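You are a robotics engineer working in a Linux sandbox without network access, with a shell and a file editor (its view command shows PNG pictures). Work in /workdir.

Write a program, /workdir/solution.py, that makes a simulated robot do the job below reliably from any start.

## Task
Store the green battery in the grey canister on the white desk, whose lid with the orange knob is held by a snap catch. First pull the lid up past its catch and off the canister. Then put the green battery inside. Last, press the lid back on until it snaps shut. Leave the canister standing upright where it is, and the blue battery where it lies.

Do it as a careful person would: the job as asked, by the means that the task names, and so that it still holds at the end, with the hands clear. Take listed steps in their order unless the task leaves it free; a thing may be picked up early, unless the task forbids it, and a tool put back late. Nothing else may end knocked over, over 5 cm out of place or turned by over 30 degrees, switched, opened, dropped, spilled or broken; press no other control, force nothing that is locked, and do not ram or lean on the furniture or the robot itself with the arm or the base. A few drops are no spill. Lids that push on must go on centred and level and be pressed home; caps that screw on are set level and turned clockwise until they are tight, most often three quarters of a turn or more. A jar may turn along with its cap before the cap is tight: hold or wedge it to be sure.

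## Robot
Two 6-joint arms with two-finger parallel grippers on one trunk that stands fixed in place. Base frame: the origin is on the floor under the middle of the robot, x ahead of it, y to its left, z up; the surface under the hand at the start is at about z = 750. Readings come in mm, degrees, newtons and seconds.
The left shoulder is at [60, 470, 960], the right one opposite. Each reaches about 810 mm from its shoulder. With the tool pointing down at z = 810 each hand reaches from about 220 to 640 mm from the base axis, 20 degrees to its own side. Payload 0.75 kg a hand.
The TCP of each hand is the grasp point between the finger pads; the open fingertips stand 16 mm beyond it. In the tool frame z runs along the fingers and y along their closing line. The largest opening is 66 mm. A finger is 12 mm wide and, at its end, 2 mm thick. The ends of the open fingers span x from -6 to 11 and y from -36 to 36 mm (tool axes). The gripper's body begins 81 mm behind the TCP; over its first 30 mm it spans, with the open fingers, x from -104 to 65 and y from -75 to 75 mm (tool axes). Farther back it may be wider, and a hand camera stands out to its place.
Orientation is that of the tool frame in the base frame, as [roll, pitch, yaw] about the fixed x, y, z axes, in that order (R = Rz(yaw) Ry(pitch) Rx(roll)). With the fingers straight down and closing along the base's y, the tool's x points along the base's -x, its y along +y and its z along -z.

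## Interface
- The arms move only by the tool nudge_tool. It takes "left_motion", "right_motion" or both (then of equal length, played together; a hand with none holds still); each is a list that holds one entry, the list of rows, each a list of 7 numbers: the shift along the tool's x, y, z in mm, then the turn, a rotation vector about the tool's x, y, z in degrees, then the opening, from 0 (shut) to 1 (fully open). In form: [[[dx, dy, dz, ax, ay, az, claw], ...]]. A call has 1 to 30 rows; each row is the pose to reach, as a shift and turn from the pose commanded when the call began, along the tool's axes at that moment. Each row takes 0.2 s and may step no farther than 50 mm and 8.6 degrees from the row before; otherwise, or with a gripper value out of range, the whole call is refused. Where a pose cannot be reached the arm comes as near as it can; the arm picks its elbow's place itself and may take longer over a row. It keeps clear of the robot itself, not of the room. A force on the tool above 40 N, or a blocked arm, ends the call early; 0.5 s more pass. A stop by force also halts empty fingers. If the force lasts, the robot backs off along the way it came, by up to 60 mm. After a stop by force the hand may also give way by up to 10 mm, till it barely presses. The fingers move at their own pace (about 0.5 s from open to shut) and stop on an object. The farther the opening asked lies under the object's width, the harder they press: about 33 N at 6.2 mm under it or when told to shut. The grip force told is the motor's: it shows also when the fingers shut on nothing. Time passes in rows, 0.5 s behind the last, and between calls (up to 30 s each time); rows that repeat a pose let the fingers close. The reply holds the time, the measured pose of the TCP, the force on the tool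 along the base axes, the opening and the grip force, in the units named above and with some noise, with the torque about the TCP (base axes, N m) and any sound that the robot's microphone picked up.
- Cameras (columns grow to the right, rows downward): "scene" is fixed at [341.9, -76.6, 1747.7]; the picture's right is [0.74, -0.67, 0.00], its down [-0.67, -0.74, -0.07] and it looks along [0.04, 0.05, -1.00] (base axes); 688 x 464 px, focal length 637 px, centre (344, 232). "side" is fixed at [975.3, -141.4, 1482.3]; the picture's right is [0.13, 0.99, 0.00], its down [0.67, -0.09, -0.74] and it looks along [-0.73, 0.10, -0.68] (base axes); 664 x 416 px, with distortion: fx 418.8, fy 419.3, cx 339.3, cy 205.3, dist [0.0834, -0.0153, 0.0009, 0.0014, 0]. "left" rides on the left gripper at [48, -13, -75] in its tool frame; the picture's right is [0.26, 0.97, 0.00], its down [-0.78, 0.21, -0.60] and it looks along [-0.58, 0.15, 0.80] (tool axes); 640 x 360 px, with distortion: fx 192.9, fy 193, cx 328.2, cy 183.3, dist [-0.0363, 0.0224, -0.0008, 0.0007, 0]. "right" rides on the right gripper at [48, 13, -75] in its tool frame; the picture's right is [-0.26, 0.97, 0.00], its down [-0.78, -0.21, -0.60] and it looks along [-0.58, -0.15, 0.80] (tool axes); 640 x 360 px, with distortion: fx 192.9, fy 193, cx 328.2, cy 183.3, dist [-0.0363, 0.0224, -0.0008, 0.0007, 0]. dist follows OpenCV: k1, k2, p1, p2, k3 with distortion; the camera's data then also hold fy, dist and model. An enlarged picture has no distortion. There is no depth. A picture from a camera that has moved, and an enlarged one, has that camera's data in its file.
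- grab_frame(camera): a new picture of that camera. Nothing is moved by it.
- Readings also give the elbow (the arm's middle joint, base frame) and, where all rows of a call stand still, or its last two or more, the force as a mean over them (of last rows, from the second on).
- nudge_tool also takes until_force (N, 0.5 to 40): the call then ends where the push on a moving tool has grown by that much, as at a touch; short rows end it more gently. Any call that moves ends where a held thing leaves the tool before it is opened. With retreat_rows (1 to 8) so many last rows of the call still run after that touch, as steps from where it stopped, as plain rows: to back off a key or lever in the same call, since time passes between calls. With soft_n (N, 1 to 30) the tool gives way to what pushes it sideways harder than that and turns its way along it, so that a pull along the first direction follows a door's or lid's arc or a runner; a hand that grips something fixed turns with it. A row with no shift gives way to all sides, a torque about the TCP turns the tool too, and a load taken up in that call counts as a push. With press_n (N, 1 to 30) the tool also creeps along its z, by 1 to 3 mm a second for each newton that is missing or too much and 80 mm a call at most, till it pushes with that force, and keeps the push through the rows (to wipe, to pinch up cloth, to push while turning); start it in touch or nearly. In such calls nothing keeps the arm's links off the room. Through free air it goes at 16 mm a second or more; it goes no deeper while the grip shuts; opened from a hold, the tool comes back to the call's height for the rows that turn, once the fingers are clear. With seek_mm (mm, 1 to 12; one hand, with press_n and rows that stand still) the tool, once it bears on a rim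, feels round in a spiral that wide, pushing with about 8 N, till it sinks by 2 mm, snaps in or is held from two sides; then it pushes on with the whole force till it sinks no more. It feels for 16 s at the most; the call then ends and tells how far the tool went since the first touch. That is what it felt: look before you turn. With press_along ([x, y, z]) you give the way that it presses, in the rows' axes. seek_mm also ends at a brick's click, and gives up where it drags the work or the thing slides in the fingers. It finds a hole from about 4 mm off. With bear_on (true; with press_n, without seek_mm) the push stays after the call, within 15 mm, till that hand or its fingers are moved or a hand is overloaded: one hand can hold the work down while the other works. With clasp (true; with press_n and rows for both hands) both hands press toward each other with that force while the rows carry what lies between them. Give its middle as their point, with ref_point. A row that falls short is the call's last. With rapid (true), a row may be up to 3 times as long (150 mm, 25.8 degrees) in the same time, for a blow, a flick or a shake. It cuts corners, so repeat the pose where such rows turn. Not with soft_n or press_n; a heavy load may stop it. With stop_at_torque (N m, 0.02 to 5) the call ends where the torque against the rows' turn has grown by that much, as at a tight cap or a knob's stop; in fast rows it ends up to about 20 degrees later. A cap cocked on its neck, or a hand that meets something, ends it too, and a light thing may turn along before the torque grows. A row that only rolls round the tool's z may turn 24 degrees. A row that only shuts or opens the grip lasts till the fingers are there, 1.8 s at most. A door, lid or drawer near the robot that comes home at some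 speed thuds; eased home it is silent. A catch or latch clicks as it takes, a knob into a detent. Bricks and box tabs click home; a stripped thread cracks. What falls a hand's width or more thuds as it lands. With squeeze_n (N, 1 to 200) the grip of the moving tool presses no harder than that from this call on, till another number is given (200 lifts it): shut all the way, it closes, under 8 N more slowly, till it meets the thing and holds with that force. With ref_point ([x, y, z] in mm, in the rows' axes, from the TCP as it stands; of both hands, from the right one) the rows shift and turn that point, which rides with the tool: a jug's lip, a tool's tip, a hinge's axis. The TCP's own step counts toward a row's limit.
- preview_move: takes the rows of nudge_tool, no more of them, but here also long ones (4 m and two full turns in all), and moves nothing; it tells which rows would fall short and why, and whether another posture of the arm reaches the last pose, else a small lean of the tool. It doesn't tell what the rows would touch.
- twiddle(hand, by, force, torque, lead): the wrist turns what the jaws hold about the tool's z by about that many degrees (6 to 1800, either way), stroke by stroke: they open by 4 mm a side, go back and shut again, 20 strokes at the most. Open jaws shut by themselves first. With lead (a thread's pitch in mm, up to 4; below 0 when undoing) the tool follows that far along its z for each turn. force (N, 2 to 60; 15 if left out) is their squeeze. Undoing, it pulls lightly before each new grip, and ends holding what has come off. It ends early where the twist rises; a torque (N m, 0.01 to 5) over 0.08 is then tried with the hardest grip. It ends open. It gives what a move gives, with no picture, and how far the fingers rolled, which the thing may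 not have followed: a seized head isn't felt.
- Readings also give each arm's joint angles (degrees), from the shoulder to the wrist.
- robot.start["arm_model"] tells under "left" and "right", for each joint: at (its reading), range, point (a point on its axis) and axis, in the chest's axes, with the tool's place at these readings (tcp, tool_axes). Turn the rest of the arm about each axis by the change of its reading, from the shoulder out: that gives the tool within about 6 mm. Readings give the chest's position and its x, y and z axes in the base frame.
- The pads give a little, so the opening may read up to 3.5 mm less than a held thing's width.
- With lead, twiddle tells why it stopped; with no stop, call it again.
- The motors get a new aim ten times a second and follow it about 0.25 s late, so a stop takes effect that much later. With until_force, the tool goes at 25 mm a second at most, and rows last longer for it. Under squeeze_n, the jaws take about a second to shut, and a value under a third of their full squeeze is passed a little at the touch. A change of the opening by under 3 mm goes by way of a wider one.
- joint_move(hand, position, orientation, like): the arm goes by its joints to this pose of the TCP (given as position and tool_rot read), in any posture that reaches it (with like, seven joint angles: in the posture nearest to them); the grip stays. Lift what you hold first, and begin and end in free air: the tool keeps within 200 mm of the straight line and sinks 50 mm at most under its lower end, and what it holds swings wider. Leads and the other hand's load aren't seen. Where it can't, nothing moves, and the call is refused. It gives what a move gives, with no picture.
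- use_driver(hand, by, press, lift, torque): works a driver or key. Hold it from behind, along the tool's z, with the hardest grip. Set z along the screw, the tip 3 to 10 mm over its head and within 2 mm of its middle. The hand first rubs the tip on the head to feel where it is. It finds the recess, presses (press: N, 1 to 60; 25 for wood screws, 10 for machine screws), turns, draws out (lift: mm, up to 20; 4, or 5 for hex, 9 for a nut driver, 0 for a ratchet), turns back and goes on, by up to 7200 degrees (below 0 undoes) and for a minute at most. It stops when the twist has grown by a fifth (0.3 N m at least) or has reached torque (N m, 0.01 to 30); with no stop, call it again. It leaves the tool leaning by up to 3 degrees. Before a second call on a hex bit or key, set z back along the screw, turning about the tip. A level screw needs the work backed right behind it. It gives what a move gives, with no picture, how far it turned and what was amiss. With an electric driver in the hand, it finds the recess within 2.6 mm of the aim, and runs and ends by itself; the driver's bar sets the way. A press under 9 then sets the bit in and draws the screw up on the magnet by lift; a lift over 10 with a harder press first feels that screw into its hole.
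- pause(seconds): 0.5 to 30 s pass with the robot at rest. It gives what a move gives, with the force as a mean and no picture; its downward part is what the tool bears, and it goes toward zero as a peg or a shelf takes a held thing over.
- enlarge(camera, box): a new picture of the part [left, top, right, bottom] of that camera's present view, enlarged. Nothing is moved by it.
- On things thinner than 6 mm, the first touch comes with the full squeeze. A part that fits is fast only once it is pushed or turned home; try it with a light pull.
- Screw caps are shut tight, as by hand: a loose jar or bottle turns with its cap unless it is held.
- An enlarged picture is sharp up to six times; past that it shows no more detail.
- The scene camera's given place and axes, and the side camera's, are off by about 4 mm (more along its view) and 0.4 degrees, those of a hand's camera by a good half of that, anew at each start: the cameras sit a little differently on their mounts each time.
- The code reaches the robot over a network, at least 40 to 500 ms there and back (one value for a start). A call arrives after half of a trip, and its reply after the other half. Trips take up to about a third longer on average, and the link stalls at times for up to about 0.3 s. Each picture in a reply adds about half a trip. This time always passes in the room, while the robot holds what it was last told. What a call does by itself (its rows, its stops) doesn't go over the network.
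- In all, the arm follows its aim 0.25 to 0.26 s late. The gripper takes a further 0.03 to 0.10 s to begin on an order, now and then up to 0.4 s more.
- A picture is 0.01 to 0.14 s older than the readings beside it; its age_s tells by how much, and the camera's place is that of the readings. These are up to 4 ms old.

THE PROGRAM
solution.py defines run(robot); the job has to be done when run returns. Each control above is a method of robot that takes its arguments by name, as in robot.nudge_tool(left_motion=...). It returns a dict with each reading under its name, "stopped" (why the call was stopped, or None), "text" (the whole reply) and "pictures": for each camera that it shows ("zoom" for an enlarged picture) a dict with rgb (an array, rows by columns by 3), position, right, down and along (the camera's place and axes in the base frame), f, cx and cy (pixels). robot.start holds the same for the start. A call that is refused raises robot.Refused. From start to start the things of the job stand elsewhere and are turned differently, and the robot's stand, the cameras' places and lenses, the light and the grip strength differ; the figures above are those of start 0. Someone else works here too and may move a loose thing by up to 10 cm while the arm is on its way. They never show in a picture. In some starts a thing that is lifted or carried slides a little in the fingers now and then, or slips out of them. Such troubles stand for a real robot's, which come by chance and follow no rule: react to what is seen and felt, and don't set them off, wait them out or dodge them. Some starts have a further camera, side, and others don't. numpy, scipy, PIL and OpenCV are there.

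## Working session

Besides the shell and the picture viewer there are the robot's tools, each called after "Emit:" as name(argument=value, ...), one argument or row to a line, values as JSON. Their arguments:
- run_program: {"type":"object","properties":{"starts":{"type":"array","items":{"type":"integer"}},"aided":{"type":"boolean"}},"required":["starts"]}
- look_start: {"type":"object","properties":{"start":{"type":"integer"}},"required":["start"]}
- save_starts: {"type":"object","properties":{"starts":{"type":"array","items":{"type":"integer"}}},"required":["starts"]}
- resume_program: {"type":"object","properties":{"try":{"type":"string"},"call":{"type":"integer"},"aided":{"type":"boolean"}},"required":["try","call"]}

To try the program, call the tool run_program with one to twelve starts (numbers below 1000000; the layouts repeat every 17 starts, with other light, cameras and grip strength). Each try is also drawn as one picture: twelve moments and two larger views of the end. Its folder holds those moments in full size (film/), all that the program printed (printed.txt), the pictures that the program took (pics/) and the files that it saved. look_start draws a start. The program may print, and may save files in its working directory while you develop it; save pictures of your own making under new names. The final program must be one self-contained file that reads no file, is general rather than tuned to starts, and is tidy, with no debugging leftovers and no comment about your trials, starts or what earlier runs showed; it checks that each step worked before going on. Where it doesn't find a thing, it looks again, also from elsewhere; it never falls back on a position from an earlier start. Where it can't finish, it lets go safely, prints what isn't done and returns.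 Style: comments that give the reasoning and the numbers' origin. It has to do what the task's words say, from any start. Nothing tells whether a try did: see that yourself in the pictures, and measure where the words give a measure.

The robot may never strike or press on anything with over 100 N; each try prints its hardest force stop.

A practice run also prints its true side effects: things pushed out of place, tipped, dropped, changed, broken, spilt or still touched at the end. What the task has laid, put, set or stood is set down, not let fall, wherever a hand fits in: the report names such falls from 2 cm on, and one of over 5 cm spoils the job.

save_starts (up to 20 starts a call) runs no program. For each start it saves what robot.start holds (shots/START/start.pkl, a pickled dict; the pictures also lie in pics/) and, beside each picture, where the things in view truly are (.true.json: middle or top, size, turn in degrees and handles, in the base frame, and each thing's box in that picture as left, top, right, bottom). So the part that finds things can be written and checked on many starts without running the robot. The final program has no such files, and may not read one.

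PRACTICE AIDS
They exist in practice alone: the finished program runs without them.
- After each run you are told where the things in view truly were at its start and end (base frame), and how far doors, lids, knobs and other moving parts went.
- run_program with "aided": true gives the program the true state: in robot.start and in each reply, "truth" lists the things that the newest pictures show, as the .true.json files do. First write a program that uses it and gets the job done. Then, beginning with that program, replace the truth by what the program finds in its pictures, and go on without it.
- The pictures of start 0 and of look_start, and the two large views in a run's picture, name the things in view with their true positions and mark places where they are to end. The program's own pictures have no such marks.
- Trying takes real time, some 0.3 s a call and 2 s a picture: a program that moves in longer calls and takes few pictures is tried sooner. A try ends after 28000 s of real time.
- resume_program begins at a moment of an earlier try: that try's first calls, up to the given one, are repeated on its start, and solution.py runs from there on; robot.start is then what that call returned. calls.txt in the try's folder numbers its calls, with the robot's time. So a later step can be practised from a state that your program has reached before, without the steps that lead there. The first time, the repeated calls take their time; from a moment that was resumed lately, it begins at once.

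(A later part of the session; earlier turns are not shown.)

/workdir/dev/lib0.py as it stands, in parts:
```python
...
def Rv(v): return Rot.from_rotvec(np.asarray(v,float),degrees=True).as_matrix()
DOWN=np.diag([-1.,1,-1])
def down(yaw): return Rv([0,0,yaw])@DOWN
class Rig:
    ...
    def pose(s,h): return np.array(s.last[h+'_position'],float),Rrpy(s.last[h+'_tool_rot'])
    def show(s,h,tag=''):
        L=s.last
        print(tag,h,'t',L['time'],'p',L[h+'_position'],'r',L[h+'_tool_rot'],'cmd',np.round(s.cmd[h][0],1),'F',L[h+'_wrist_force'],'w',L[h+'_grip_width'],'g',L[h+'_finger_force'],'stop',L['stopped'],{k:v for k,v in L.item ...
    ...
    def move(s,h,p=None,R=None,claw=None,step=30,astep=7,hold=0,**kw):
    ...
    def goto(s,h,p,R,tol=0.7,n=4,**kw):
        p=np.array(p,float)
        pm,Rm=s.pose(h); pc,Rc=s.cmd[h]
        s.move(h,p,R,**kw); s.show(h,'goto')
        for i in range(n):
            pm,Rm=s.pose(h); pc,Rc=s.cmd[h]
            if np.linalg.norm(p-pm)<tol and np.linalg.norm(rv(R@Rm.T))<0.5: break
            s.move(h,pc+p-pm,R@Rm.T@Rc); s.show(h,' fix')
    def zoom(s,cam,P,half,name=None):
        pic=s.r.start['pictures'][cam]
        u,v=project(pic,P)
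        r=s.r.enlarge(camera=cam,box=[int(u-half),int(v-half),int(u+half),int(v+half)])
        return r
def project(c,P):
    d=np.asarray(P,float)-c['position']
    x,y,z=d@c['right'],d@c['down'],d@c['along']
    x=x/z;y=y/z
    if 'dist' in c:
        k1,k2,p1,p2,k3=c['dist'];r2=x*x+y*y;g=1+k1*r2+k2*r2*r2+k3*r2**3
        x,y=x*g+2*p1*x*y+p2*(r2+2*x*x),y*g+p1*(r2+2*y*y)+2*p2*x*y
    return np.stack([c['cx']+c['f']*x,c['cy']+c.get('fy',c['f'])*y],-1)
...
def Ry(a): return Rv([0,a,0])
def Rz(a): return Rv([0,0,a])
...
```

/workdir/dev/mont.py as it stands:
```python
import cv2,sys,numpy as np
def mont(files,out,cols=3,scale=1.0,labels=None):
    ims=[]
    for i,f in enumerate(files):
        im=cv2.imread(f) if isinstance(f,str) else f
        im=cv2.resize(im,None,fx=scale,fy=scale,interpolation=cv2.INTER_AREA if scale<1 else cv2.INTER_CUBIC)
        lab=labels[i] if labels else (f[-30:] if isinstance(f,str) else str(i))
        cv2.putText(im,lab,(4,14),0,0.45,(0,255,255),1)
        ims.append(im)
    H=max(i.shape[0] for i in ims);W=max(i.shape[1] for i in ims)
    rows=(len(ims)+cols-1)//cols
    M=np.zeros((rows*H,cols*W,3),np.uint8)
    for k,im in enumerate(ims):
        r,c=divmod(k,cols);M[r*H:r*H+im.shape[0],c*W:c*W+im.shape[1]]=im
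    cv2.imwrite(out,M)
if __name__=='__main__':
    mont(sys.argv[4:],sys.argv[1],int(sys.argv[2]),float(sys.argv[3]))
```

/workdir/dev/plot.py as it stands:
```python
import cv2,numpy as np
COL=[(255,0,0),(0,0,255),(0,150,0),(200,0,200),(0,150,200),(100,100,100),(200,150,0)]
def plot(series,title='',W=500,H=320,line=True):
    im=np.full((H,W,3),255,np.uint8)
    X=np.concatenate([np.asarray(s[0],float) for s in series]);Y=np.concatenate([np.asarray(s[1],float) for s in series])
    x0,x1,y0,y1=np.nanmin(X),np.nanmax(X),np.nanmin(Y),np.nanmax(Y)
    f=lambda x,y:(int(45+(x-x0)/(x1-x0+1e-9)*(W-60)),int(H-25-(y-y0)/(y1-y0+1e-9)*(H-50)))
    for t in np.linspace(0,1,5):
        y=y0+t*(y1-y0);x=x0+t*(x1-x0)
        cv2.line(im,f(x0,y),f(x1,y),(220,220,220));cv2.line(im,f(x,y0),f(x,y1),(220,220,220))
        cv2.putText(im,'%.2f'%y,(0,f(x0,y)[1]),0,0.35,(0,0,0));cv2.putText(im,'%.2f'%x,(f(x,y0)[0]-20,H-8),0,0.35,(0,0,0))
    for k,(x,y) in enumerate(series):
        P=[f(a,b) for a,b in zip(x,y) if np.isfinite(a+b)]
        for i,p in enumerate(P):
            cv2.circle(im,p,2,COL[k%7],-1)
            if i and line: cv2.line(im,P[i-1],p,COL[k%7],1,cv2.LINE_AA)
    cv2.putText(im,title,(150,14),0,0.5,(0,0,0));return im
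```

View /workdir/view/a.png

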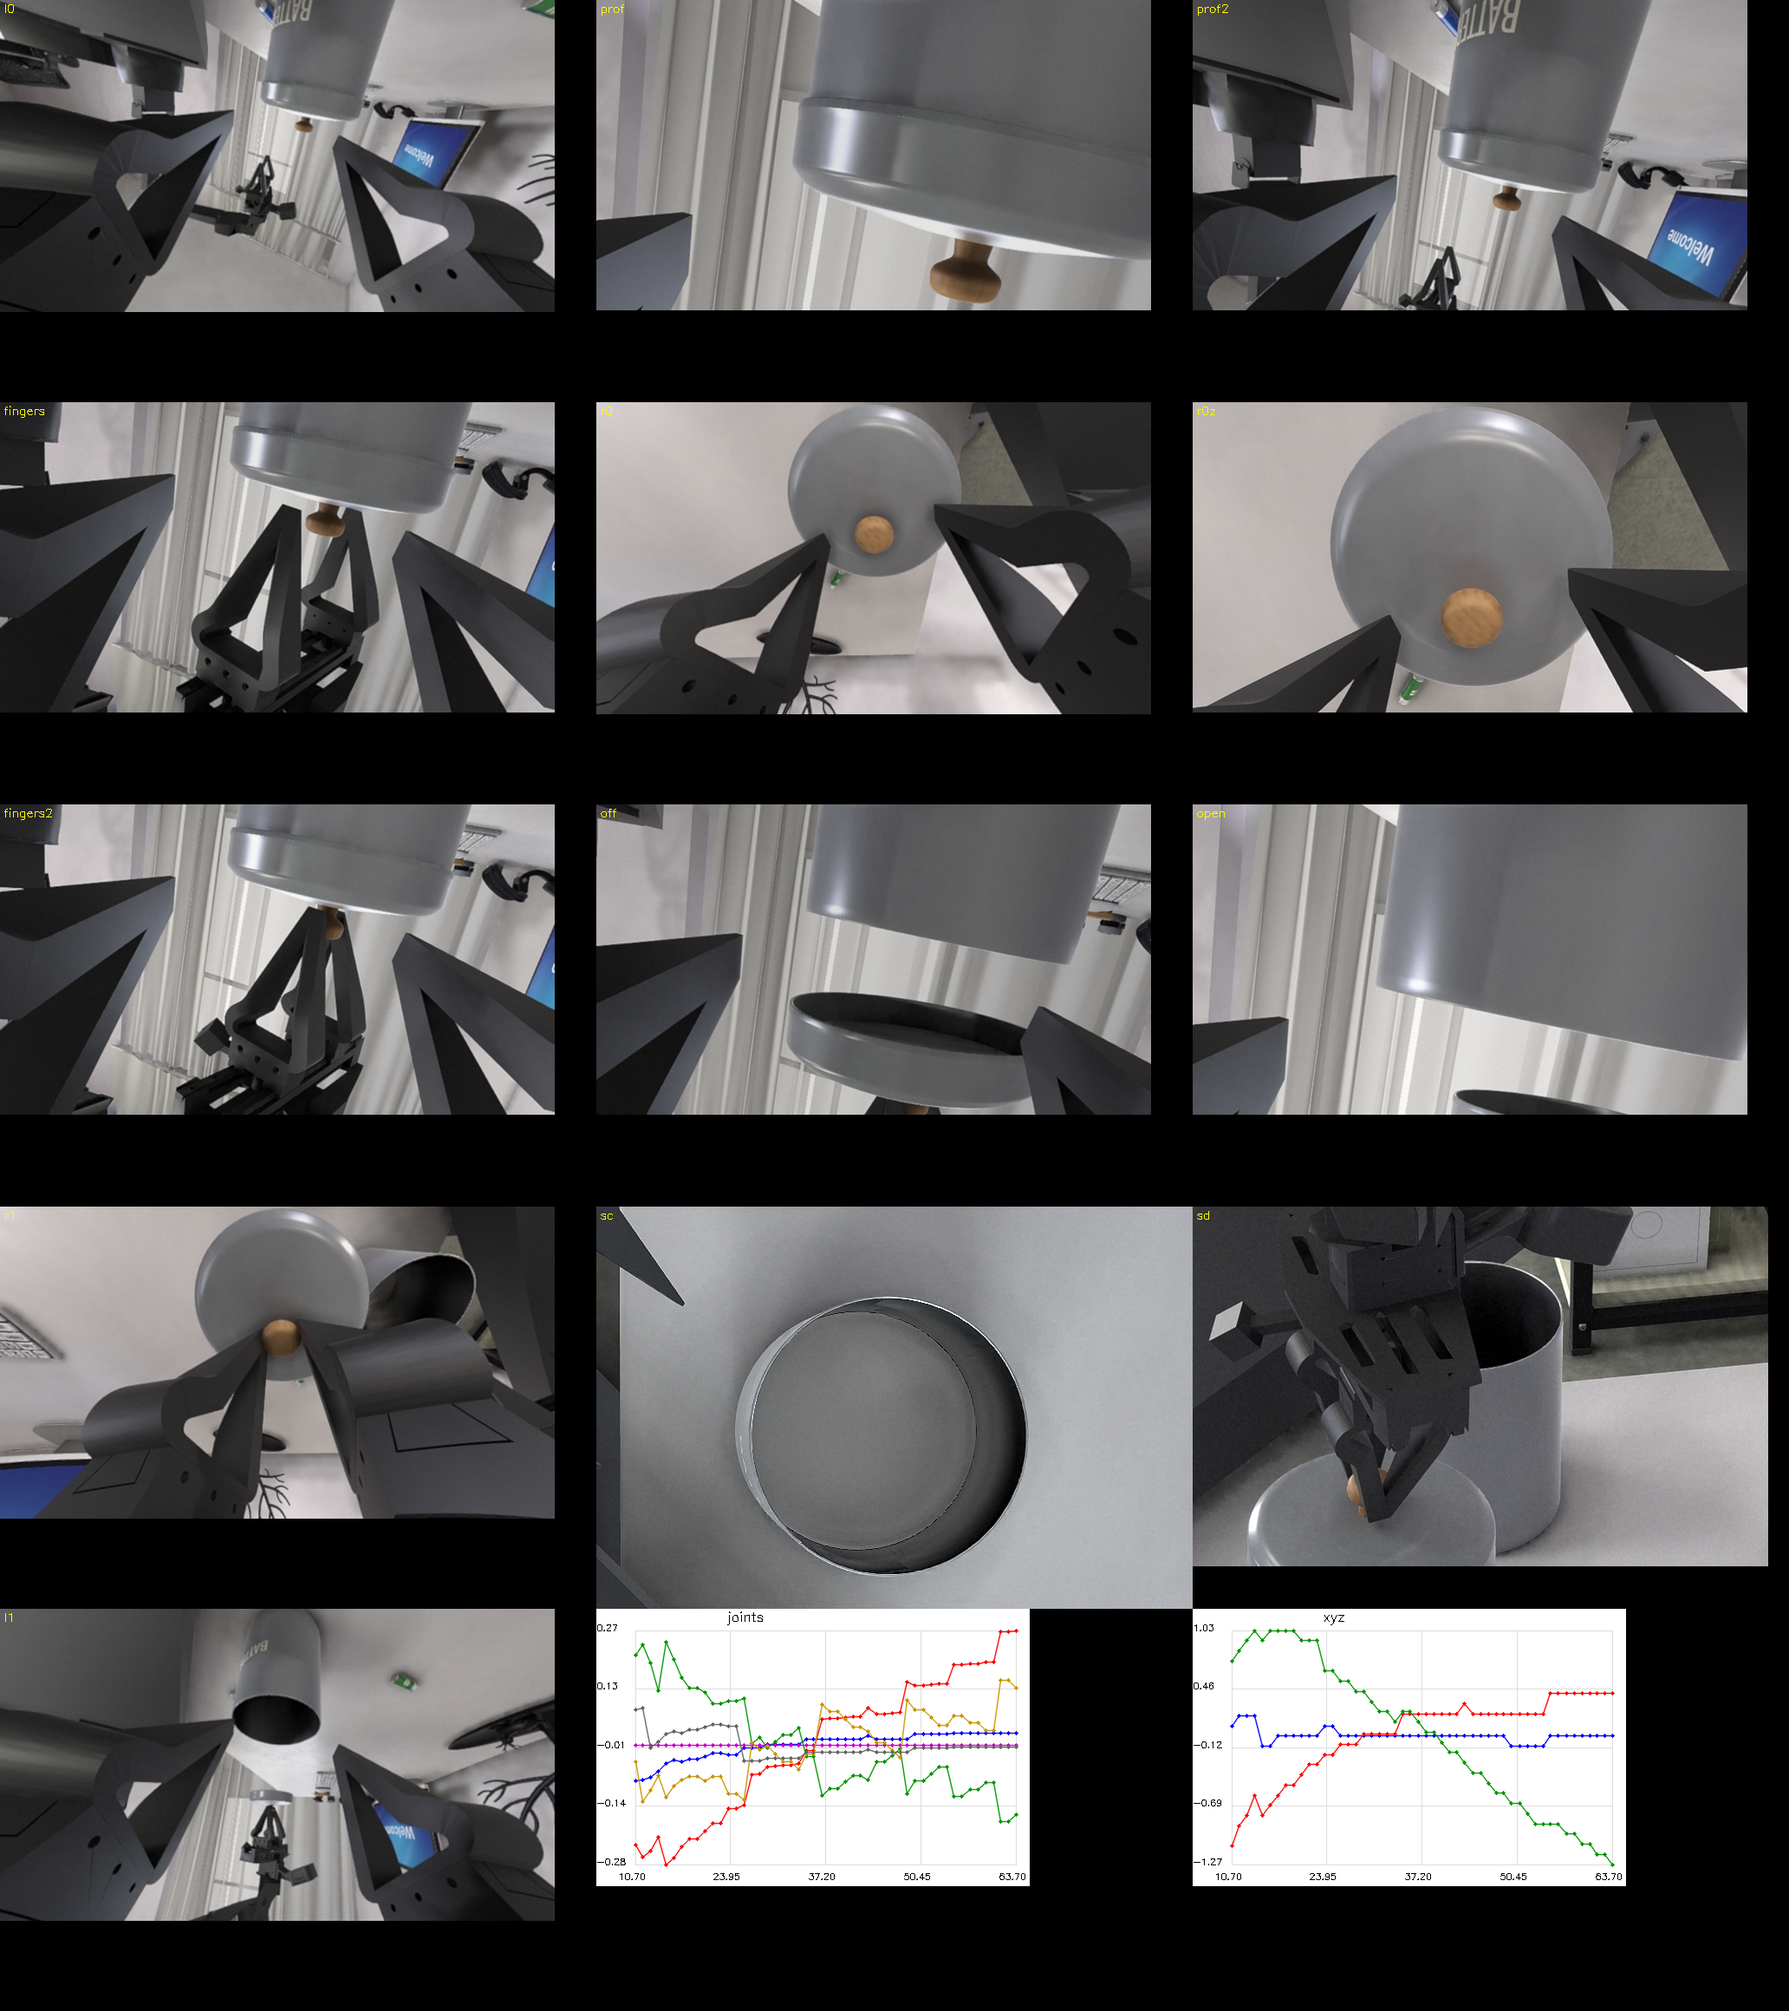

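```bash
cd /workdir/dev && cat > vis0.py <<'E'
from lib0 import *
from scipy.optimize import least_squares
from scipy.ndimage import map_coordinates, gaussian_filter1d
def rays(c,uv):
    uv=np.asarray(uv,float).reshape(-1,1,2)
    K=np.array([[c['f'],0,c['cx']],[0,c.get('fy',c['f']),c['cy']],[0,0,1.]])
    n=cv2.undistortPoints(uv,K,np.array(c.get('dist',np.zeros(5)),float)).reshape(-1,2)
    d=n[:,:1]*c['right']+n[:,1:]*c['down']+c['along']
    return d/np.linalg.norm(d,axis=1,keepdims=True)
def lathe(prof,n=120):
    a=np.linspace(0,2*np.pi,n,endpoint=False)
    return np.concatenate([np.stack([r*np.cos(a),r*np.sin(a),np.full(n,z)],1) for r,z in prof])
def place(P,x): return P@Rv([x[3],x[4],0]).T+x[:3]
def outline(c,P,x,n):
    c2={k:v for k,v in c.items() if k!='dist'}
    uv=project(c2,place(P,x))
    i=cv2.convexHull(uv.astype(np.float32),returnPoints=False).ravel(); i=np.r_[i,i[0]]
    s=np.r_[0,np.cumsum(np.linalg.norm(np.diff(uv[i],axis=0),axis=1))]
    t=np.linspace(0,s[-1],n,endpoint=False)
    Q=np.stack([np.interp(t,s,P[i,k]) for k in range(3)],1)
    uv=project(c,place(Q,x)); d=np.roll(uv,-1,0)-np.roll(uv,1,0); d/=np.linalg.norm(d,axis=1,keepdims=True)
    N=np.stack([d[:,1],-d[:,0]],1)
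    if np.sum(N*(uv-uv.mean(0)))<0:N=-N
    return Q,uv,N
def sample(im,uv):
    return cv2.remap(im,(uv[...,0]-0.5).astype(np.float32),(uv[...,1]-0.5).astype(np.float32),cv2.INTER_LINEAR,borderMode=cv2.BORDER_REPLICATE)
def edges(im,uv,N,k):
    t=np.arange(-k-2,k+2.01,0.25)
    v=sample(im,uv[:,None]+N[:,None]*t[None,:,None])
    if v.ndim==2:v=v[...,None]
    g=np.linalg.norm(gaussian_filter1d(v,3,axis=1,order=1),axis=2)*4
    g=g[:,8:-8];t=t[8:-8]
    j=g.argmax(1); ok=(j>0)&(j<len(t)-1)
    H,W=im.shape[:2]
    ok&=(uv[:,0]>2)&(uv[:,1]>2)&(uv[:,0]<W-2)&(uv[:,1]<H-2)
    return t[j],g.max(1)*ok
def fit(c,parts,x,ks=(12,8,5,3,2,2),free=5):
    im=cv2.GaussianBlur(c['rgb'].astype(np.float32),(0,0),0.6); x=np.array(x,float)
    org=im[...,0]-im[...,2]
    for k in ks:
        Qs,Ts,Ns=[],[],[]
        for P,n,kind in parts:
            Q,uv,N=outline(c,P,x,n); t,g=edges(org if kind=='o' else im,uv,N,k); ok=g>2
            Qs.append(Q[ok]);Ts.append((uv+N*t[:,None])[ok]);Ns.append(N[ok])
        Q,T,N=map(np.concatenate,(Qs,Ts,Ns))
        f=lambda y:np.sum((project(c,place(Q,np.r_[y,x[free:]]))-T)*N,1)
        r=least_squares(f,x[:free],loss='cauchy',f_scale=max(0.3,k/6)); x[:free]=r.x
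    return x,r.fun,T
def draw(c,parts,x,T=None,s=2):
    im=cv2.resize(c['rgb'][...,::-1].copy(),None,fx=s,fy=s,interpolation=cv2.INTER_CUBIC)
    for P,n,kind in parts:
        for p in outline(c,P,x,n)[1]: cv2.circle(im,tuple(np.round((p*s-.5)*8).astype(int).tolist()),6,(0,0,255),-1,cv2.LINE_AA,3)
    if T is not None:
        for p in T: cv2.circle(im,tuple(np.round((p*s-.5)*8).astype(int).tolist()),4,(0,255,0),-1,cv2.LINE_AA,3)
    return im
E
cat > t1.py <<'E'
from vis0 import *
S=pickle.load(open('../runs/005_start8/log.pkl','rb'))
c=S['prof2']
cv2.imwrite('../view/a.png',np.vstack([cv2.resize(S[k]['rgb'][...,::-1],None,fx=2,fy=2,interpolation=cv2.INTER_CUBIC) for k in('prof2','fingers2')]))
for k in S:
    if k!='still': print(k,S[k]['f'],S[k]['cx'],S[k]['cy'],S[k]['rgb'].shape,S[k]['position'])
E
python3 t1.py
```

```text
l0 192.9 328.2 183.3 (360, 640, 3) [208.8  88.9 890.1]
prof 755.9 337.0 469.1 (358, 640, 3) [208.8  88.8 889.9]
prof2 303.4 327.0 291.6 (358, 640, 3) [208.8  88.8 889.9]
fingers 425.8 329.9 208.5 (358, 640, 3) [208.5  91.1 885.1]
r0 192.9 328.2 183.3 (360, 640, 3) [ 261.5 -124.3  990.6]
r0z 310.2 333.8 298.1 (358, 640, 3) [ 261.5 -124.3  990.6]
fingers2 425.8 329.9 208.5 (358, 640, 3) [208.4  91.1 885. ]
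off 546.2 332.5 310.5 (358, 640, 3) [208.4  91.2 884.9]
open 755.9 337.0 469.1 (358, 640, 3) [208.4  91.2 884.8]
r1 192.9 328.2 183.3 (360, 640, 3) [ 333.2 -230.2 1049. ]
sc 2688.7 162.6 215.1 (464, 688, 3) [ 231.7  -14.6 1757.9]
sd 2315.6 387.5 -73.9 (415, 664, 3) [ 856.  -813.3 1550.6]
l1 192.9 328.2 183.3 (360, 640, 3) [217.   71.6 996.5]
```

View /workdir/view/a.png

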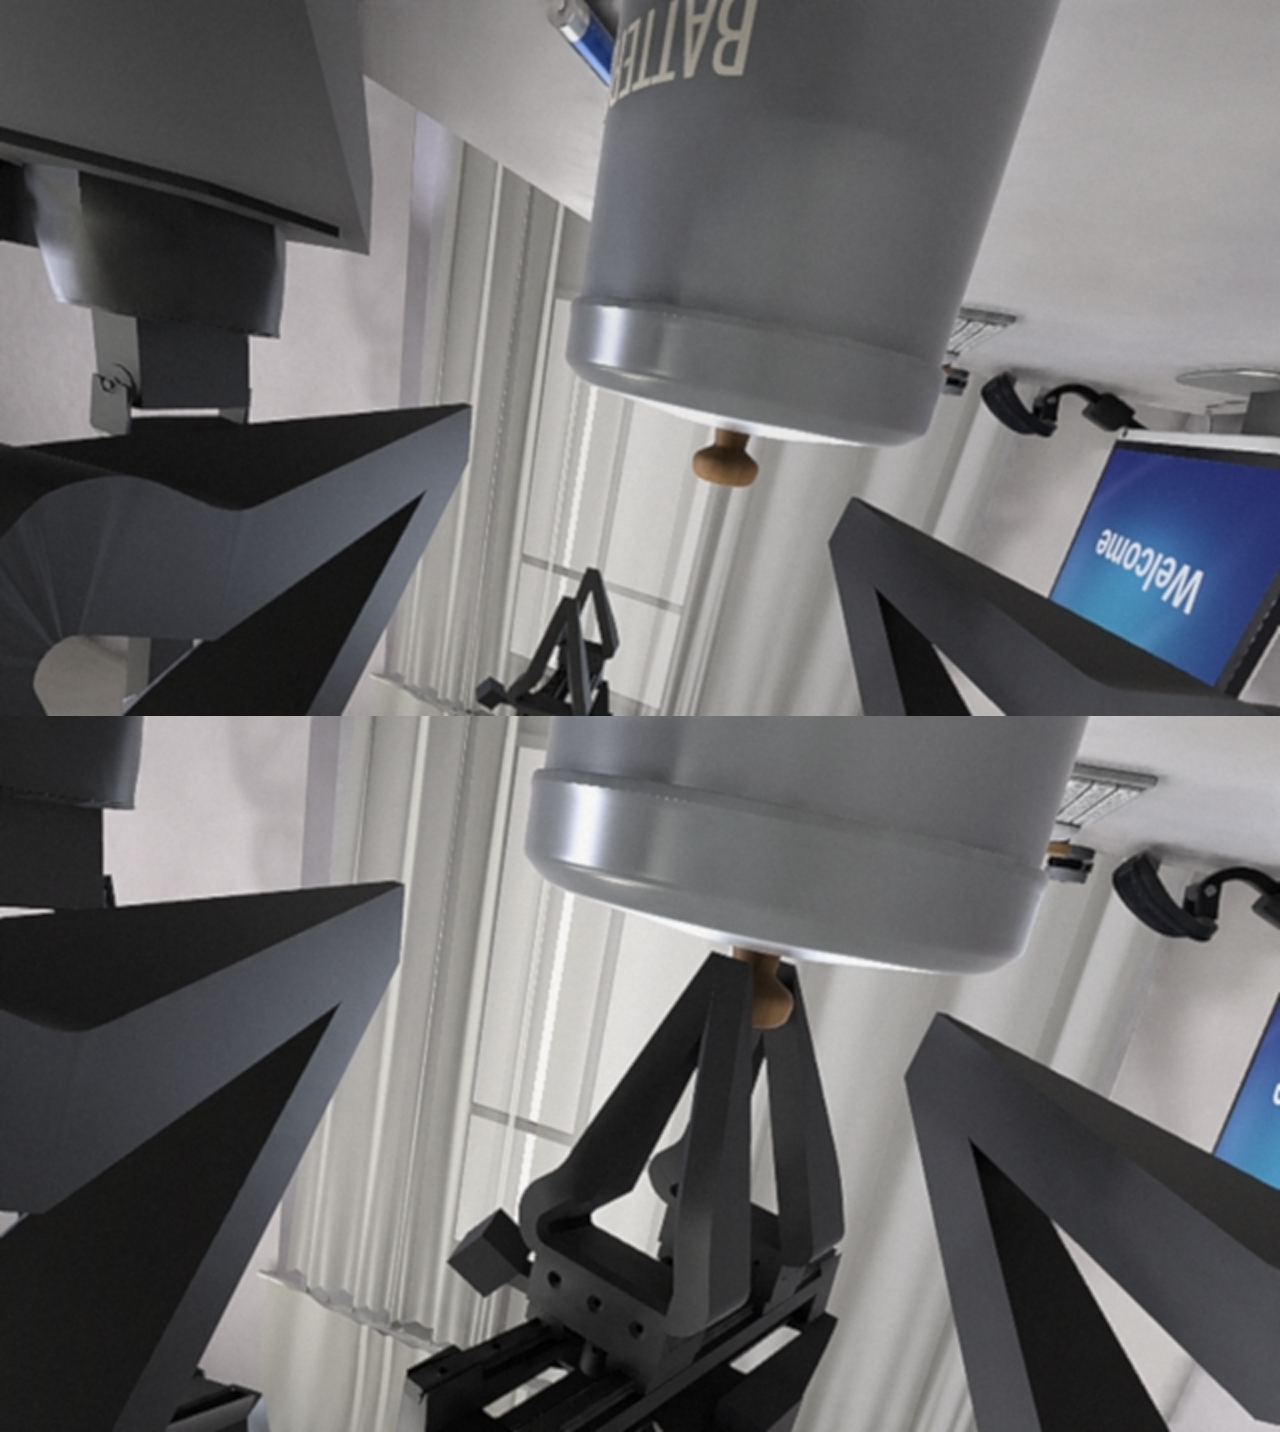

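```bash
cd /workdir/dev && cat > t2.py <<'E'
from vis0 import *
from mont import mont
S=pickle.load(open('../runs/005_start8/log.pkl','rb'))
def load(f):
    c={k:(np.array(v) if isinstance(v,list) else v) for k,v in json.load(open(f+'.json')).items()}; c['rgb']=cv2.imread(f+'.png')[...,::-1].copy(); return c
def model(p):
    rb,rt,z1,fr,fz,kr,kz,ka,kb=p
    lid=[(rb,0.3)]+[(rt-fr+fr*np.cos(a),z1+fz*np.sin(a)) for a in np.radians([0,15,30,45,60,80])]
    knob=[(kr-kb+kb*np.cos(a),kz+kb*np.sin(a)) for a in np.radians([-50,-25])]+[(kr-ka+ka*np.cos(a),kz+(43.6-kz)*np.sin(a)) for a in np.radians([0,20,40,60,85])]
    return [(lathe(lid),160,'g'),(lathe(knob,60),60,'o')],lid,knob
p=np.array([56,55.5,14,7,7,10.7,39,5,4.])
def init(c,uvk,dist):
    P=c['position']+rays(c,[uvk])[0]*dist
    return np.r_[P-[0,0,39],0,0]
def knob(c):
    im=c['rgb'].astype(float); m=((im[...,0]-im[...,2])/(im.sum(2)+30)>0.13).astype(np.uint8)
    n,l,st,ce=cv2.connectedComponentsWithStats(m); i=1+st[1:,4].argmax(); return ce[i]+.5
V=[(S['prof'],[294,-86]),(S['prof2'],[294,-86]),(S['r0z'],[294,-86]),(S['r0'],[294,-86])]+[(load('../runs/002_start0/pics/%s_zoom'%k),[433,-62]) for k in('001','002','018')]
L=pickle.load(open('../runs/004_start8/log.pkl','rb'))
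V+=[(L[i]['pic'],[294,-86]) for i in(0,5)]
X=[]
for c,C in V:
    x=init(c,knob(c),np.linalg.norm(c['position']-[*C,910]))
    best=None
    for a in(-4,0,4):
      for b in(-4,0,4):
        x1=x.copy(); x1[3:]=a,b; x1[:3]+=[0,0,39]-Rv([a,b,0])@[0,0,39]
        y,r,T=fit(c,model(p)[0],x1); sc=np.sum(np.abs(r)<1)
        if best is None or sc>best[0]: best=sc,y
    X.append(best[1])
for it in range(6):
    D=[]
    parts=model(p)[0]
    for (c,C),x in zip(V,X):
        im=cv2.GaussianBlur(c['rgb'].astype(np.float32),(0,0),0.6); d=[]
        for P,n,kind in parts:
            Q,uv,N=outline(c,P,x,n); t,g=edges(im[...,0]-im[...,2] if kind=='o' else im,uv,N,3); ok=g>2
            d.append(((uv+N*t[:,None])[ok],N[ok]))
        D.append(d)
    def f(y):
        parts=model(np.r_[56,y[:8]])[0]; out=[]
        for i,(c,C) in enumerate(V):
            for (P,n,k),(T,N) in zip(parts,D[i]):
                uv=project(c,place(P,y[8+5*i:13+5*i]))
                h=cv2.convexHull(uv.astype(np.float32),returnPoints=False).ravel(); H=uv[h]; e=np.roll(H,-1,0)-H; e/=np.linalg.norm(e,axis=1,keepdims=True); nn=np.stack([e[:,1],-e[:,0]],1)
                if np.sum(nn*(H-H.mean(0)))<0: nn=-nn
                out.append((T@nn.T-np.sum(H*nn,1)).max(1))
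        return np.concatenate(out)
    r=least_squares(f,np.r_[p[1:],np.ravel(X)],loss='cauchy',f_scale=0.4,diff_step=1e-5,max_nfev=12)
    p[1:]=r.x[:8]; X=list(r.x[8:].reshape(-1,5)); print(np.round(p,2),np.median(abs(r.fun)))
print(np.round(X,1)); print(np.round(model(p)[1],1).tolist(),np.round(model(p)[2],1).tolist())
mont([draw(c,model(p)[0],x,s=1) for (c,C),x in zip(V,X)][:6],'../view/a.png',3)
E
time python3 t2.py
```

```text
[56.   55.87 15.2  14.43  6.74 10.96 37.01  3.42  1.42] 0.16923150445364854
[56.   55.91 15.13 15.3   6.93 10.96 37.1   3.44  2.05] 0.1874752741672978
[56.   55.89 15.12 15.38  6.93 10.96 37.05  3.45  1.92] 0.2334856444604867
[56.   55.9  15.16 15.29  6.9  10.96 37.09  3.42  1.97] 0.23785030064038892
[56.   55.9  15.1  15.39  6.95 10.96 37.05  3.46  1.93] 0.2284343728153999
[56.   55.91 15.16 15.37  6.9  10.96 37.1   3.39  1.97] 0.23055476028844168
[[ 3.254e+02 -7.700e+01  8.739e+02 -1.900e+00  2.000e+00]
 [ 3.255e+02 -7.730e+01  8.737e+02 -2.000e+00  2.300e+00]
 [ 2.953e+02 -9.780e+01  8.675e+02 -2.800e+00  2.600e+00]
 [ 2.952e+02 -9.780e+01  8.675e+02 -2.800e+00  2.700e+00]
 [ 4.205e+02 -6.430e+01  8.583e+02 -4.000e-01 -1.000e+00]
 [ 4.355e+02 -6.120e+01  8.425e+02 -3.000e-01  1.000e-01]
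 [ 4.204e+02 -6.430e+01  8.582e+02 -4.000e-01 -1.000e+00]
 [ 2.937e+02 -1.012e+02  8.660e+02 -2.500e+00  2.300e+00]
 [ 2.945e+02 -9.990e+01  8.668e+02 -2.700e+00  2.900e+00]]
[[56.0, 0.3], [55.9, 15.2], [55.4, 16.9], [53.9, 18.6], [51.4, 20.0], [48.2, 21.1], [43.2, 22.0]] [[10.3, 35.6], [10.8, 36.3], [11.0, 37.1], [10.8, 39.3], [10.2, 41.3], [9.3, 42.7], [7.9, 43.6]]
real	0m26.162s
user	0m30.950s
sys	0m0.823s
```

View /workdir/view/a.png

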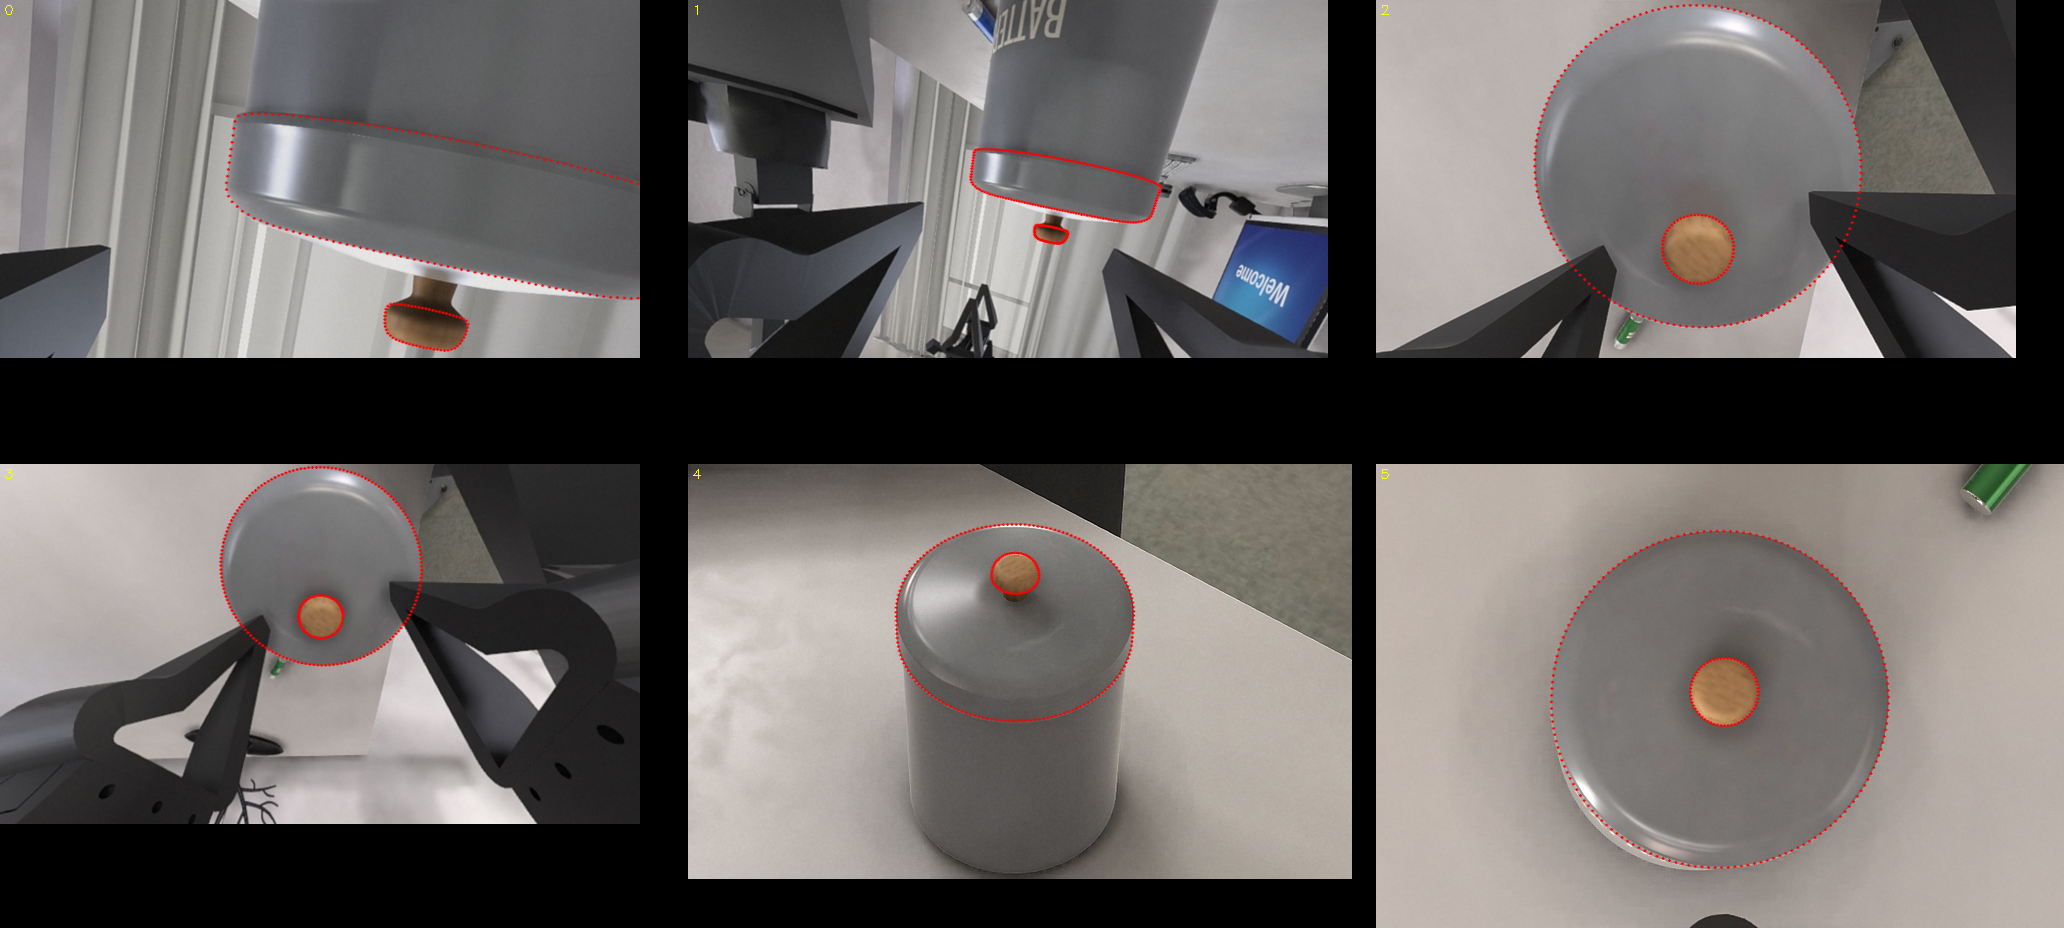

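```bash
cd /workdir/dev && cat > t3.py <<'E'
from vis0 import *
from mont import mont
from plot import plot
np.set_printoptions(suppress=True,precision=2,linewidth=150)
lid=np.array([[56.0, 0.3], [55.9, 15.2], [55.4, 16.9], [53.9, 18.6], [51.4, 20.0], [48.2, 21.1], [43.2, 22.0]]);kn=np.array([[9.3,34.3],[10.5, 35.7], [11.0, 37.3], [10.8, 39.3], [10.2, 41.3], [9.3, 42.7], [7.9, 43.6]])
def parts(s): return [(lathe(lid*s),160,'g'),(lathe(kn*s,60),60,'o')]
def knob(c,near):
    im=c['rgb'].astype(float); m=((im[...,0]-im[...,2])/(im.sum(2)+30)>0.13).astype(np.uint8)
    n,l,st,ce=cv2.connectedComponentsWithStats(m); d=np.linalg.norm(ce-near,axis=1)+1e3*(st[:,4]<20); d[0]=1e9; return ce[d.argmin()]+.5
out=[]
for s in range(17):
    d=pickle.load(open(f'../shots/{s}/start.pkl','rb'))
    C=[o for o in json.load(open(f'../shots/{s}/pics/000_scene.true.json'))['things'] if o['name']=='canister'][0]['centre']
    c=d['pictures']['scene']; K=np.array([C[0],C[1],908.]); D=np.linalg.norm(K-c['position'])
    P=c['position']+rays(c,[knob(c,project(c,K))])[0]*D
    x,r,T=fit(c,parts(0.975),np.r_[P-[0,0,37.5],0,0],ks=(3,2,2,1.5),free=3)
    out.append(0.975*D/np.linalg.norm(x[:3]+[0,0,37]-c['position'])); print(s,P-K,round(out[-1],4))
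print(np.median(out))
L=pickle.load(open('../runs/004_start8/log.pkl','rb'))[:60]
X=[];x=np.array([293.7,-101.2,871,-2.5,2.3])
for e in L:
    x,r,T=fit(e['pic'],parts(np.median(out)),x,ks=(6,4,3,2,1.5)); X.append(x)
X=np.array(X); qm=np.array([e['qm'] for e in L]); qc=np.array([e['qc'] for e in L])
mont([plot([(np.arange(60),X[:,j]-X[:,j].mean()) for j in range(3)],'xyz'),plot([(np.arange(60),X[:,j]) for j in(3,4)],'tilt'),plot([(qm[:,0],X[:,:2]@[-.85,.53])],'tang vs q0'),plot([(qm[:,3],X[:,:2]@[-.85,.53])],'tang vs q3'),plot([(qm[:,4],X[:,:2]@[.53,.85])],'rad vs q4'),plot([(qm[:,1],X[:,2])],'z vs q1')],'../view/a.png',3)
print(X.mean(0),X.std(0))
A=np.c_[np.ones(59),qm[1:]-qm.mean(0),np.tanh(np.diff(qm,axis=0)*5)]
w=np.linalg.lstsq(A,X[1:],rcond=None)[0]; print(w.T,(A@w-X[1:]).std(0))
E
time python3 t3.py
```

```text
0 [-0.36  0.34 -0.03] 0.9662
1 [ 2.35 -4.75  0.74] 0.9851
2 [ 3.16  2.19 -0.81] 0.9695
3 [-2.28 -3.51 -0.88] 0.9616
4 [ 3.93 -3.6  -1.24] 0.9658
5 [ 0.14  8.3  -1.33] 0.9745
6 [-9.92  0.9   0.44] 0.9749
7 [ 2.16  3.51 -0.29] 0.9791
8 [-6.1  -0.63 -0.37] 0.9775
9 [ 2.2  -2.84 -0.52] 0.9809
10 [-2.47  4.63 -0.3 ] 0.9788
11 [ 1.88  2.49 -0.  ] 0.974
12 [ 0.35 -4.78  0.09] 0.9899
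13 [-0.28  2.99  0.09] 0.965
14 [ 0.74 -2.12 -0.13] 0.9736
15 [-1.74  2.61  1.16] 0.9771
16 [ 4.17  1.22 -0.48] 0.9741
0.9745360779904496
[ 292.99 -101.35  871.24   -2.61    2.41] [0.29 0.48 0.28 0.17 0.2 ]
[[ 292.99    0.21    0.23    0.06   -0.04   -0.05   -0.05   -0.02   -0.02   -0.02   -0.      0.02    0.02]
 [-101.35   -0.15    0.3     0.16    0.08   -0.01    0.05   -0.08   -0.05   -0.04   -0.      0.03   -0.02]
 [ 871.23   -0.07   -0.04   -0.      0.01    0.06    0.02   -0.06    0.07   -0.02    0.09    0.     -0.04]
 [  -2.61   -0.01   -0.03   -0.06    0.03   -0.03    0.01    0.01   -0.02   -0.02   -0.01   -0.01    0.  ]
 [   2.41    0.07   -0.02    0.08    0.03    0.02    0.01   -0.02   -0.     -0.02    0.01   -0.01   -0.  ]] [0.12 0.12 0.13 0.05 0.05]
real	0m5.009s
user	0m4.301s
sys	0m0.892s
```

View /workdir/view/a.png

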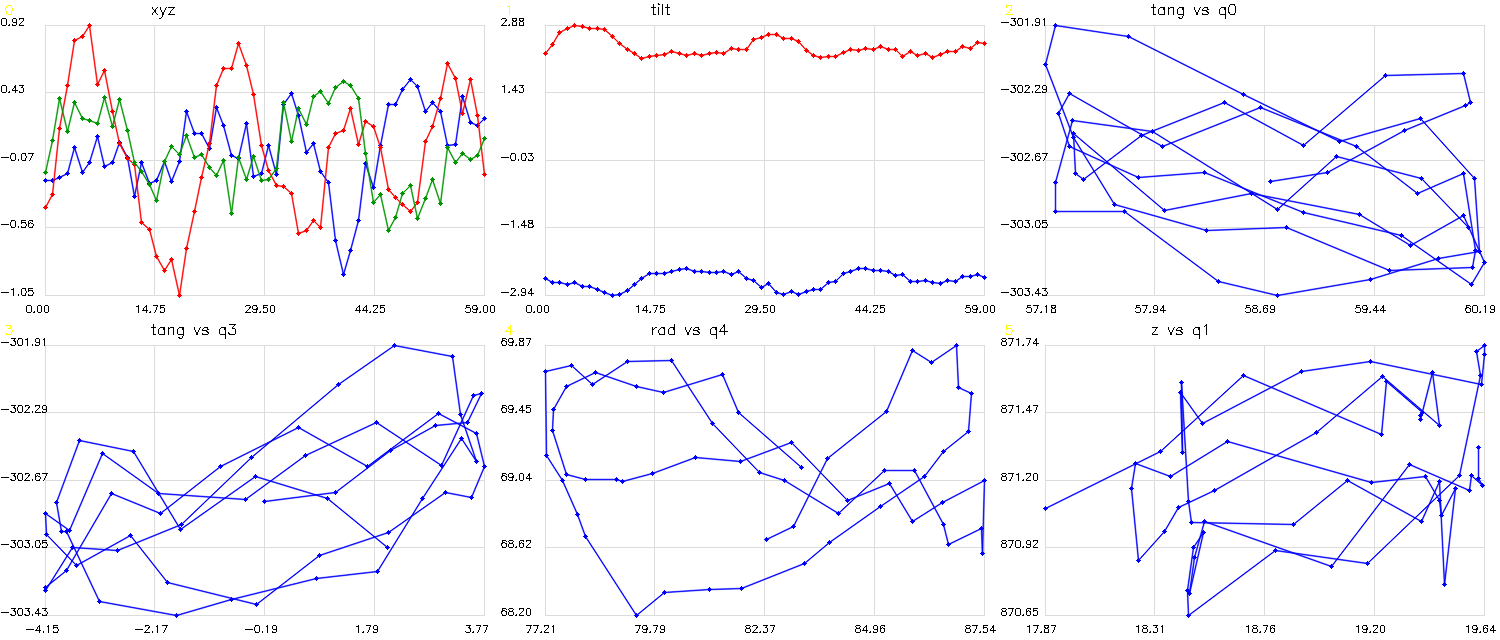

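```bash
cd /workdir && cat > dev/e5.py <<'E'
def run(robot):
    g=Rig(robot); S={}
    g.goto('left',[300,250,1070],down(0),n=0)
    P=np.array([560,-170,980.]); az=31
    cam=robot.start['pictures']['scene']['position']; v=P-Rz(az)@[40,0,0]-cam; v/=np.linalg.norm(v)
    z=Rz(az)@[1,0,0]; z-=v*(z@v); z/=np.linalg.norm(z)
    g.goto('right',[420,-250,1030],Rz(az)@Ry(-30)@DOWN,n=0)
    g.move('right',claw=0.21,hold=2)
    for name,R in(('a',np.c_[v,np.cross(z,v),z]),('b',np.c_[np.cross(v,z),v,z])):
        g.goto('right',P,R,n=0)
        S[name]=g.zoom('scene',P-z*55,70)['pictures']['zoom']; S[name]['pose']=g.pose('right')
    g.goto('right',[420,-250,1030],Rz(az)@Ry(-30)@DOWN,n=0)
    for cl in(0,0.1,0.3,0.5,0.7,0.9,1):
        g.move('right',claw=cl,hold=2); g.show('right',str(cl))
        if cl in(0,0.5,1): S['f%g'%cl]=robot.enlarge(camera='right',box=[220,80,430,198])['pictures']['zoom'];S['f%g'%cl]['pose']=g.pose('right')
    B=np.array([488,-18,757.]); R=Rz(11)@Ry(-45)@DOWN
    S['bs']=g.zoom('scene',B,38)['pictures']['zoom']
    g.goto('right',B+[0,0,200],R,n=0); 
    S['b1']=robot.grab_frame(camera='right')['pictures']['right']
    R=Rz(50)@Ry(-45)@DOWN
    g.goto('right',B+[0,0,200],R,n=0); 
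    g.goto('right',B-R[:,2]*60,R,n=0);print(g.last['right_joint angles'])
    S['b2']=robot.enlarge(camera='right',box=[200,40,450,180])['pictures']['zoom']
    print(robot.preview_move(right_motion=[[[0,0,-100,0,0,0,1],[-200,0,300,0,0,0,1]]]))
    pickle.dump(S,open('log.pkl','wb'))
E
cat dev/lib0.py dev/e5.py > solution.py
```

```text
(no output)
```

Emit:
run_program(
  starts=[8],
  aided=true,
)

```text
start 8: the program ran to its end; ended at 34 s after 25 calls; force stops 0; side effects: canister/cap is still touched; picture: runs/006_start8/film.png
truly, at the start (base frame, mm): canister middle [294.0, -86.0, 817.0], turned -98.0 degrees; aa battery middle [488.0, -18.0, 757.0], turned -169.0 degrees; lid middle [294.0, -86.0, 893.0], turned -98.0 degrees; aa battery middle [268.0, -235.0, 757.0], turned -45.0 degrees
truly, at the end (base frame, mm): canister middle [261.0, -108.0, 818.0], turned -93.0 degrees; aa battery middle [488.0, -18.0, 757.0], turned -169.0 degrees; lid middle [261.0, -108.0, 893.0], turned -93.0 degrees; aa battery middle [268.0, -235.0, 757.0], turned -45.0 degrees
(row 19: joint 5 at its end (1 is at the shoulder); short by 8.0 mm and 6.0 degrees)'}
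0 right t 16.5 p [403.8, -259.1, 1151.7] r [174.2, -10.2, -154.0] cmd [ 420. -250. 1030.] F [-18.8, -8.8, -15.5] w 0.0 g 17.1 stop None {}
0.1 right t 18.4 p [403.6, -259.4, 1152.3] r [174.2, -10.2, -154.0] cmd [ 420. -250. 1030.] F [-8.9, -4.0, -8.0] w 5.9 g 0.0 stop None {}
0.3 right t 20.2 p [403.8, -259.7, 1152.3] r [174.4, -10.2, -154.1] cmd [ 420. -250. 1030.] F [-4.8, -3.7, -3.6] w 19.9 g 0.1 stop None {}
0.5 right t 22.1 p [403.7, -260.0, 1152.7] r [174.6, -10.2, -154.1] cmd [ 420. -250. 1030.] F [-5.1, -2.7, -4.9] w 33.1 g 0.1 stop None {}
0.7 right t 24.0 p [403.6, -260.4, 1153.2] r [174.7, -10.2, -154.2] cmd [ 420. -250. 1030.] F [-4.3, -3.9, -5.4] w 46.0 g 0.1 stop None {}
0.9 right t 25.6 p [403.5, -260.7, 1154.0] r [174.9, -10.2, -154.2] cmd [ 420. -250. 1030.] F [-5.3, -4.7, -4.9] w 58.9 g 0.1 stop None {}
1 right t 27.4 p [403.7, -260.9, 1154.0] r [175.0, -10.2, -154.3] cmd [ 420. -250. 1030.] F [-5.0, -3.4, -4.2] w 65.9 g 0.0 stop None {}
goto right t 30.2 p [408.9, -62.9, 997.8] r [-172.3, 4.6, -169.6] cmd [488. -18. 957.] F [-16.3, -20.6, -7.3] w 65.9 g 0.0 stop None {}
goto right t 32.1 p [411.2, -57.6, 980.4] r [162.9, 5.3, -142.5] cmd [488. -18. 957.] F [18.8, 17.7, 4.9] w 65.9 g 0.1 stop None {}
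goto right t 33.9 p [296.6, -120.7, 908.5] r [161.8, 8.2, -143.6] cmd [460.7 -50.5 799.4] F [6.9, 6.7, 2.4] w 65.9 g 0.1 stop None {}
[48.3, 11.3, 0.0, 107.9, 21.0, 51.0, -1.4]
{'stopped': None, 'text': 'right hand would fall short: row 2 (row 2: joint 2 at its end (1 is at the shoulder); short by 80.0 mm and 0.0 degrees; no clear posture reaches the last pose from here)', 'right hand would fall short': 'row 2 (row 2: joint 2 at its end (1 is at the shoulder); short by 80.0 mm and 0.0 degrees; no clear posture reaches the last pose from here)', 'truth': [{'name': 'canister', 'centre': [261.0, -108.0, 817.0], 'size': [106.0, 106.0, 135.0], 'yaw': -93.0, 'tilt': 0, 'foot_top_z': [750.0, 885.0]}, {'name': 'aa battery', 'centre': [488.0, -18.0, 757.0], 'size': [50.0, 14.0, 15.0], 'yaw': -169.0, 'tilt': 0, 'foot_top_z': [750.0, 764.0]}, {'name': 'lid', 'centre': [261.0, -108.0, 893.0], 'size': [112.0, 112.0, 44.0], 'yaw': -93.0, 'tilt': 0, 'foot_top_z': [871.0, 915.0], 'handles': [[261.0, -108.0, 910.0]]}, {'name': 'aa battery', 'centre': [268.0, -235.0, 757.0], 'size': [50.0, 14.0, 15.0], 'yaw': -45.0, 'tilt': 0, 'foot_top_z': [750.0, 764.0]}], 'pictures': {}}
```

```bash
cd /workdir/dev && d=$(ls -d ../runs/* | tail -1); python3 -c "
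from vis0 import *
from mont import mont
S=pickle.load(open('$d/log.pkl','rb'))
ims=[]
for k,ax in(('a',1),('b',0)):
    c=S[k];p,R=c['pose']
    a,z=np.meshgrid(np.arange(-110,90,.25),np.arange(-130,30,.25))
    uv=project(c,p+a[...,None]*R[:,ax]+z[...,None]*R[:,2])
    im=sample(c['rgb'][...,::-1].copy(),uv); im=(255*(im/255)**.6).astype(np.uint8)
    for t in range(-100,90,20): cv2.line(im,((t+110)*4,0),((t+110)*4,640),(0,0,255));cv2.putText(im,str(t),((t+110)*4,630),0,.4,(255,0,0))
    for t in range(-120,30,20): cv2.line(im,(0,(t+130)*4),(800,(t+130)*4),(0,0,255));cv2.putText(im,str(t),(0,(t+130)*4),0,.4,(255,0,0))
    ims.append(im)
mont(ims,'../view/a.png',2)
mont([S[k]['rgb'][...,::-1].copy() for k in list(S)[2:]],'../view/b.png',3,0.9)
"
```

```text
(no output)
```

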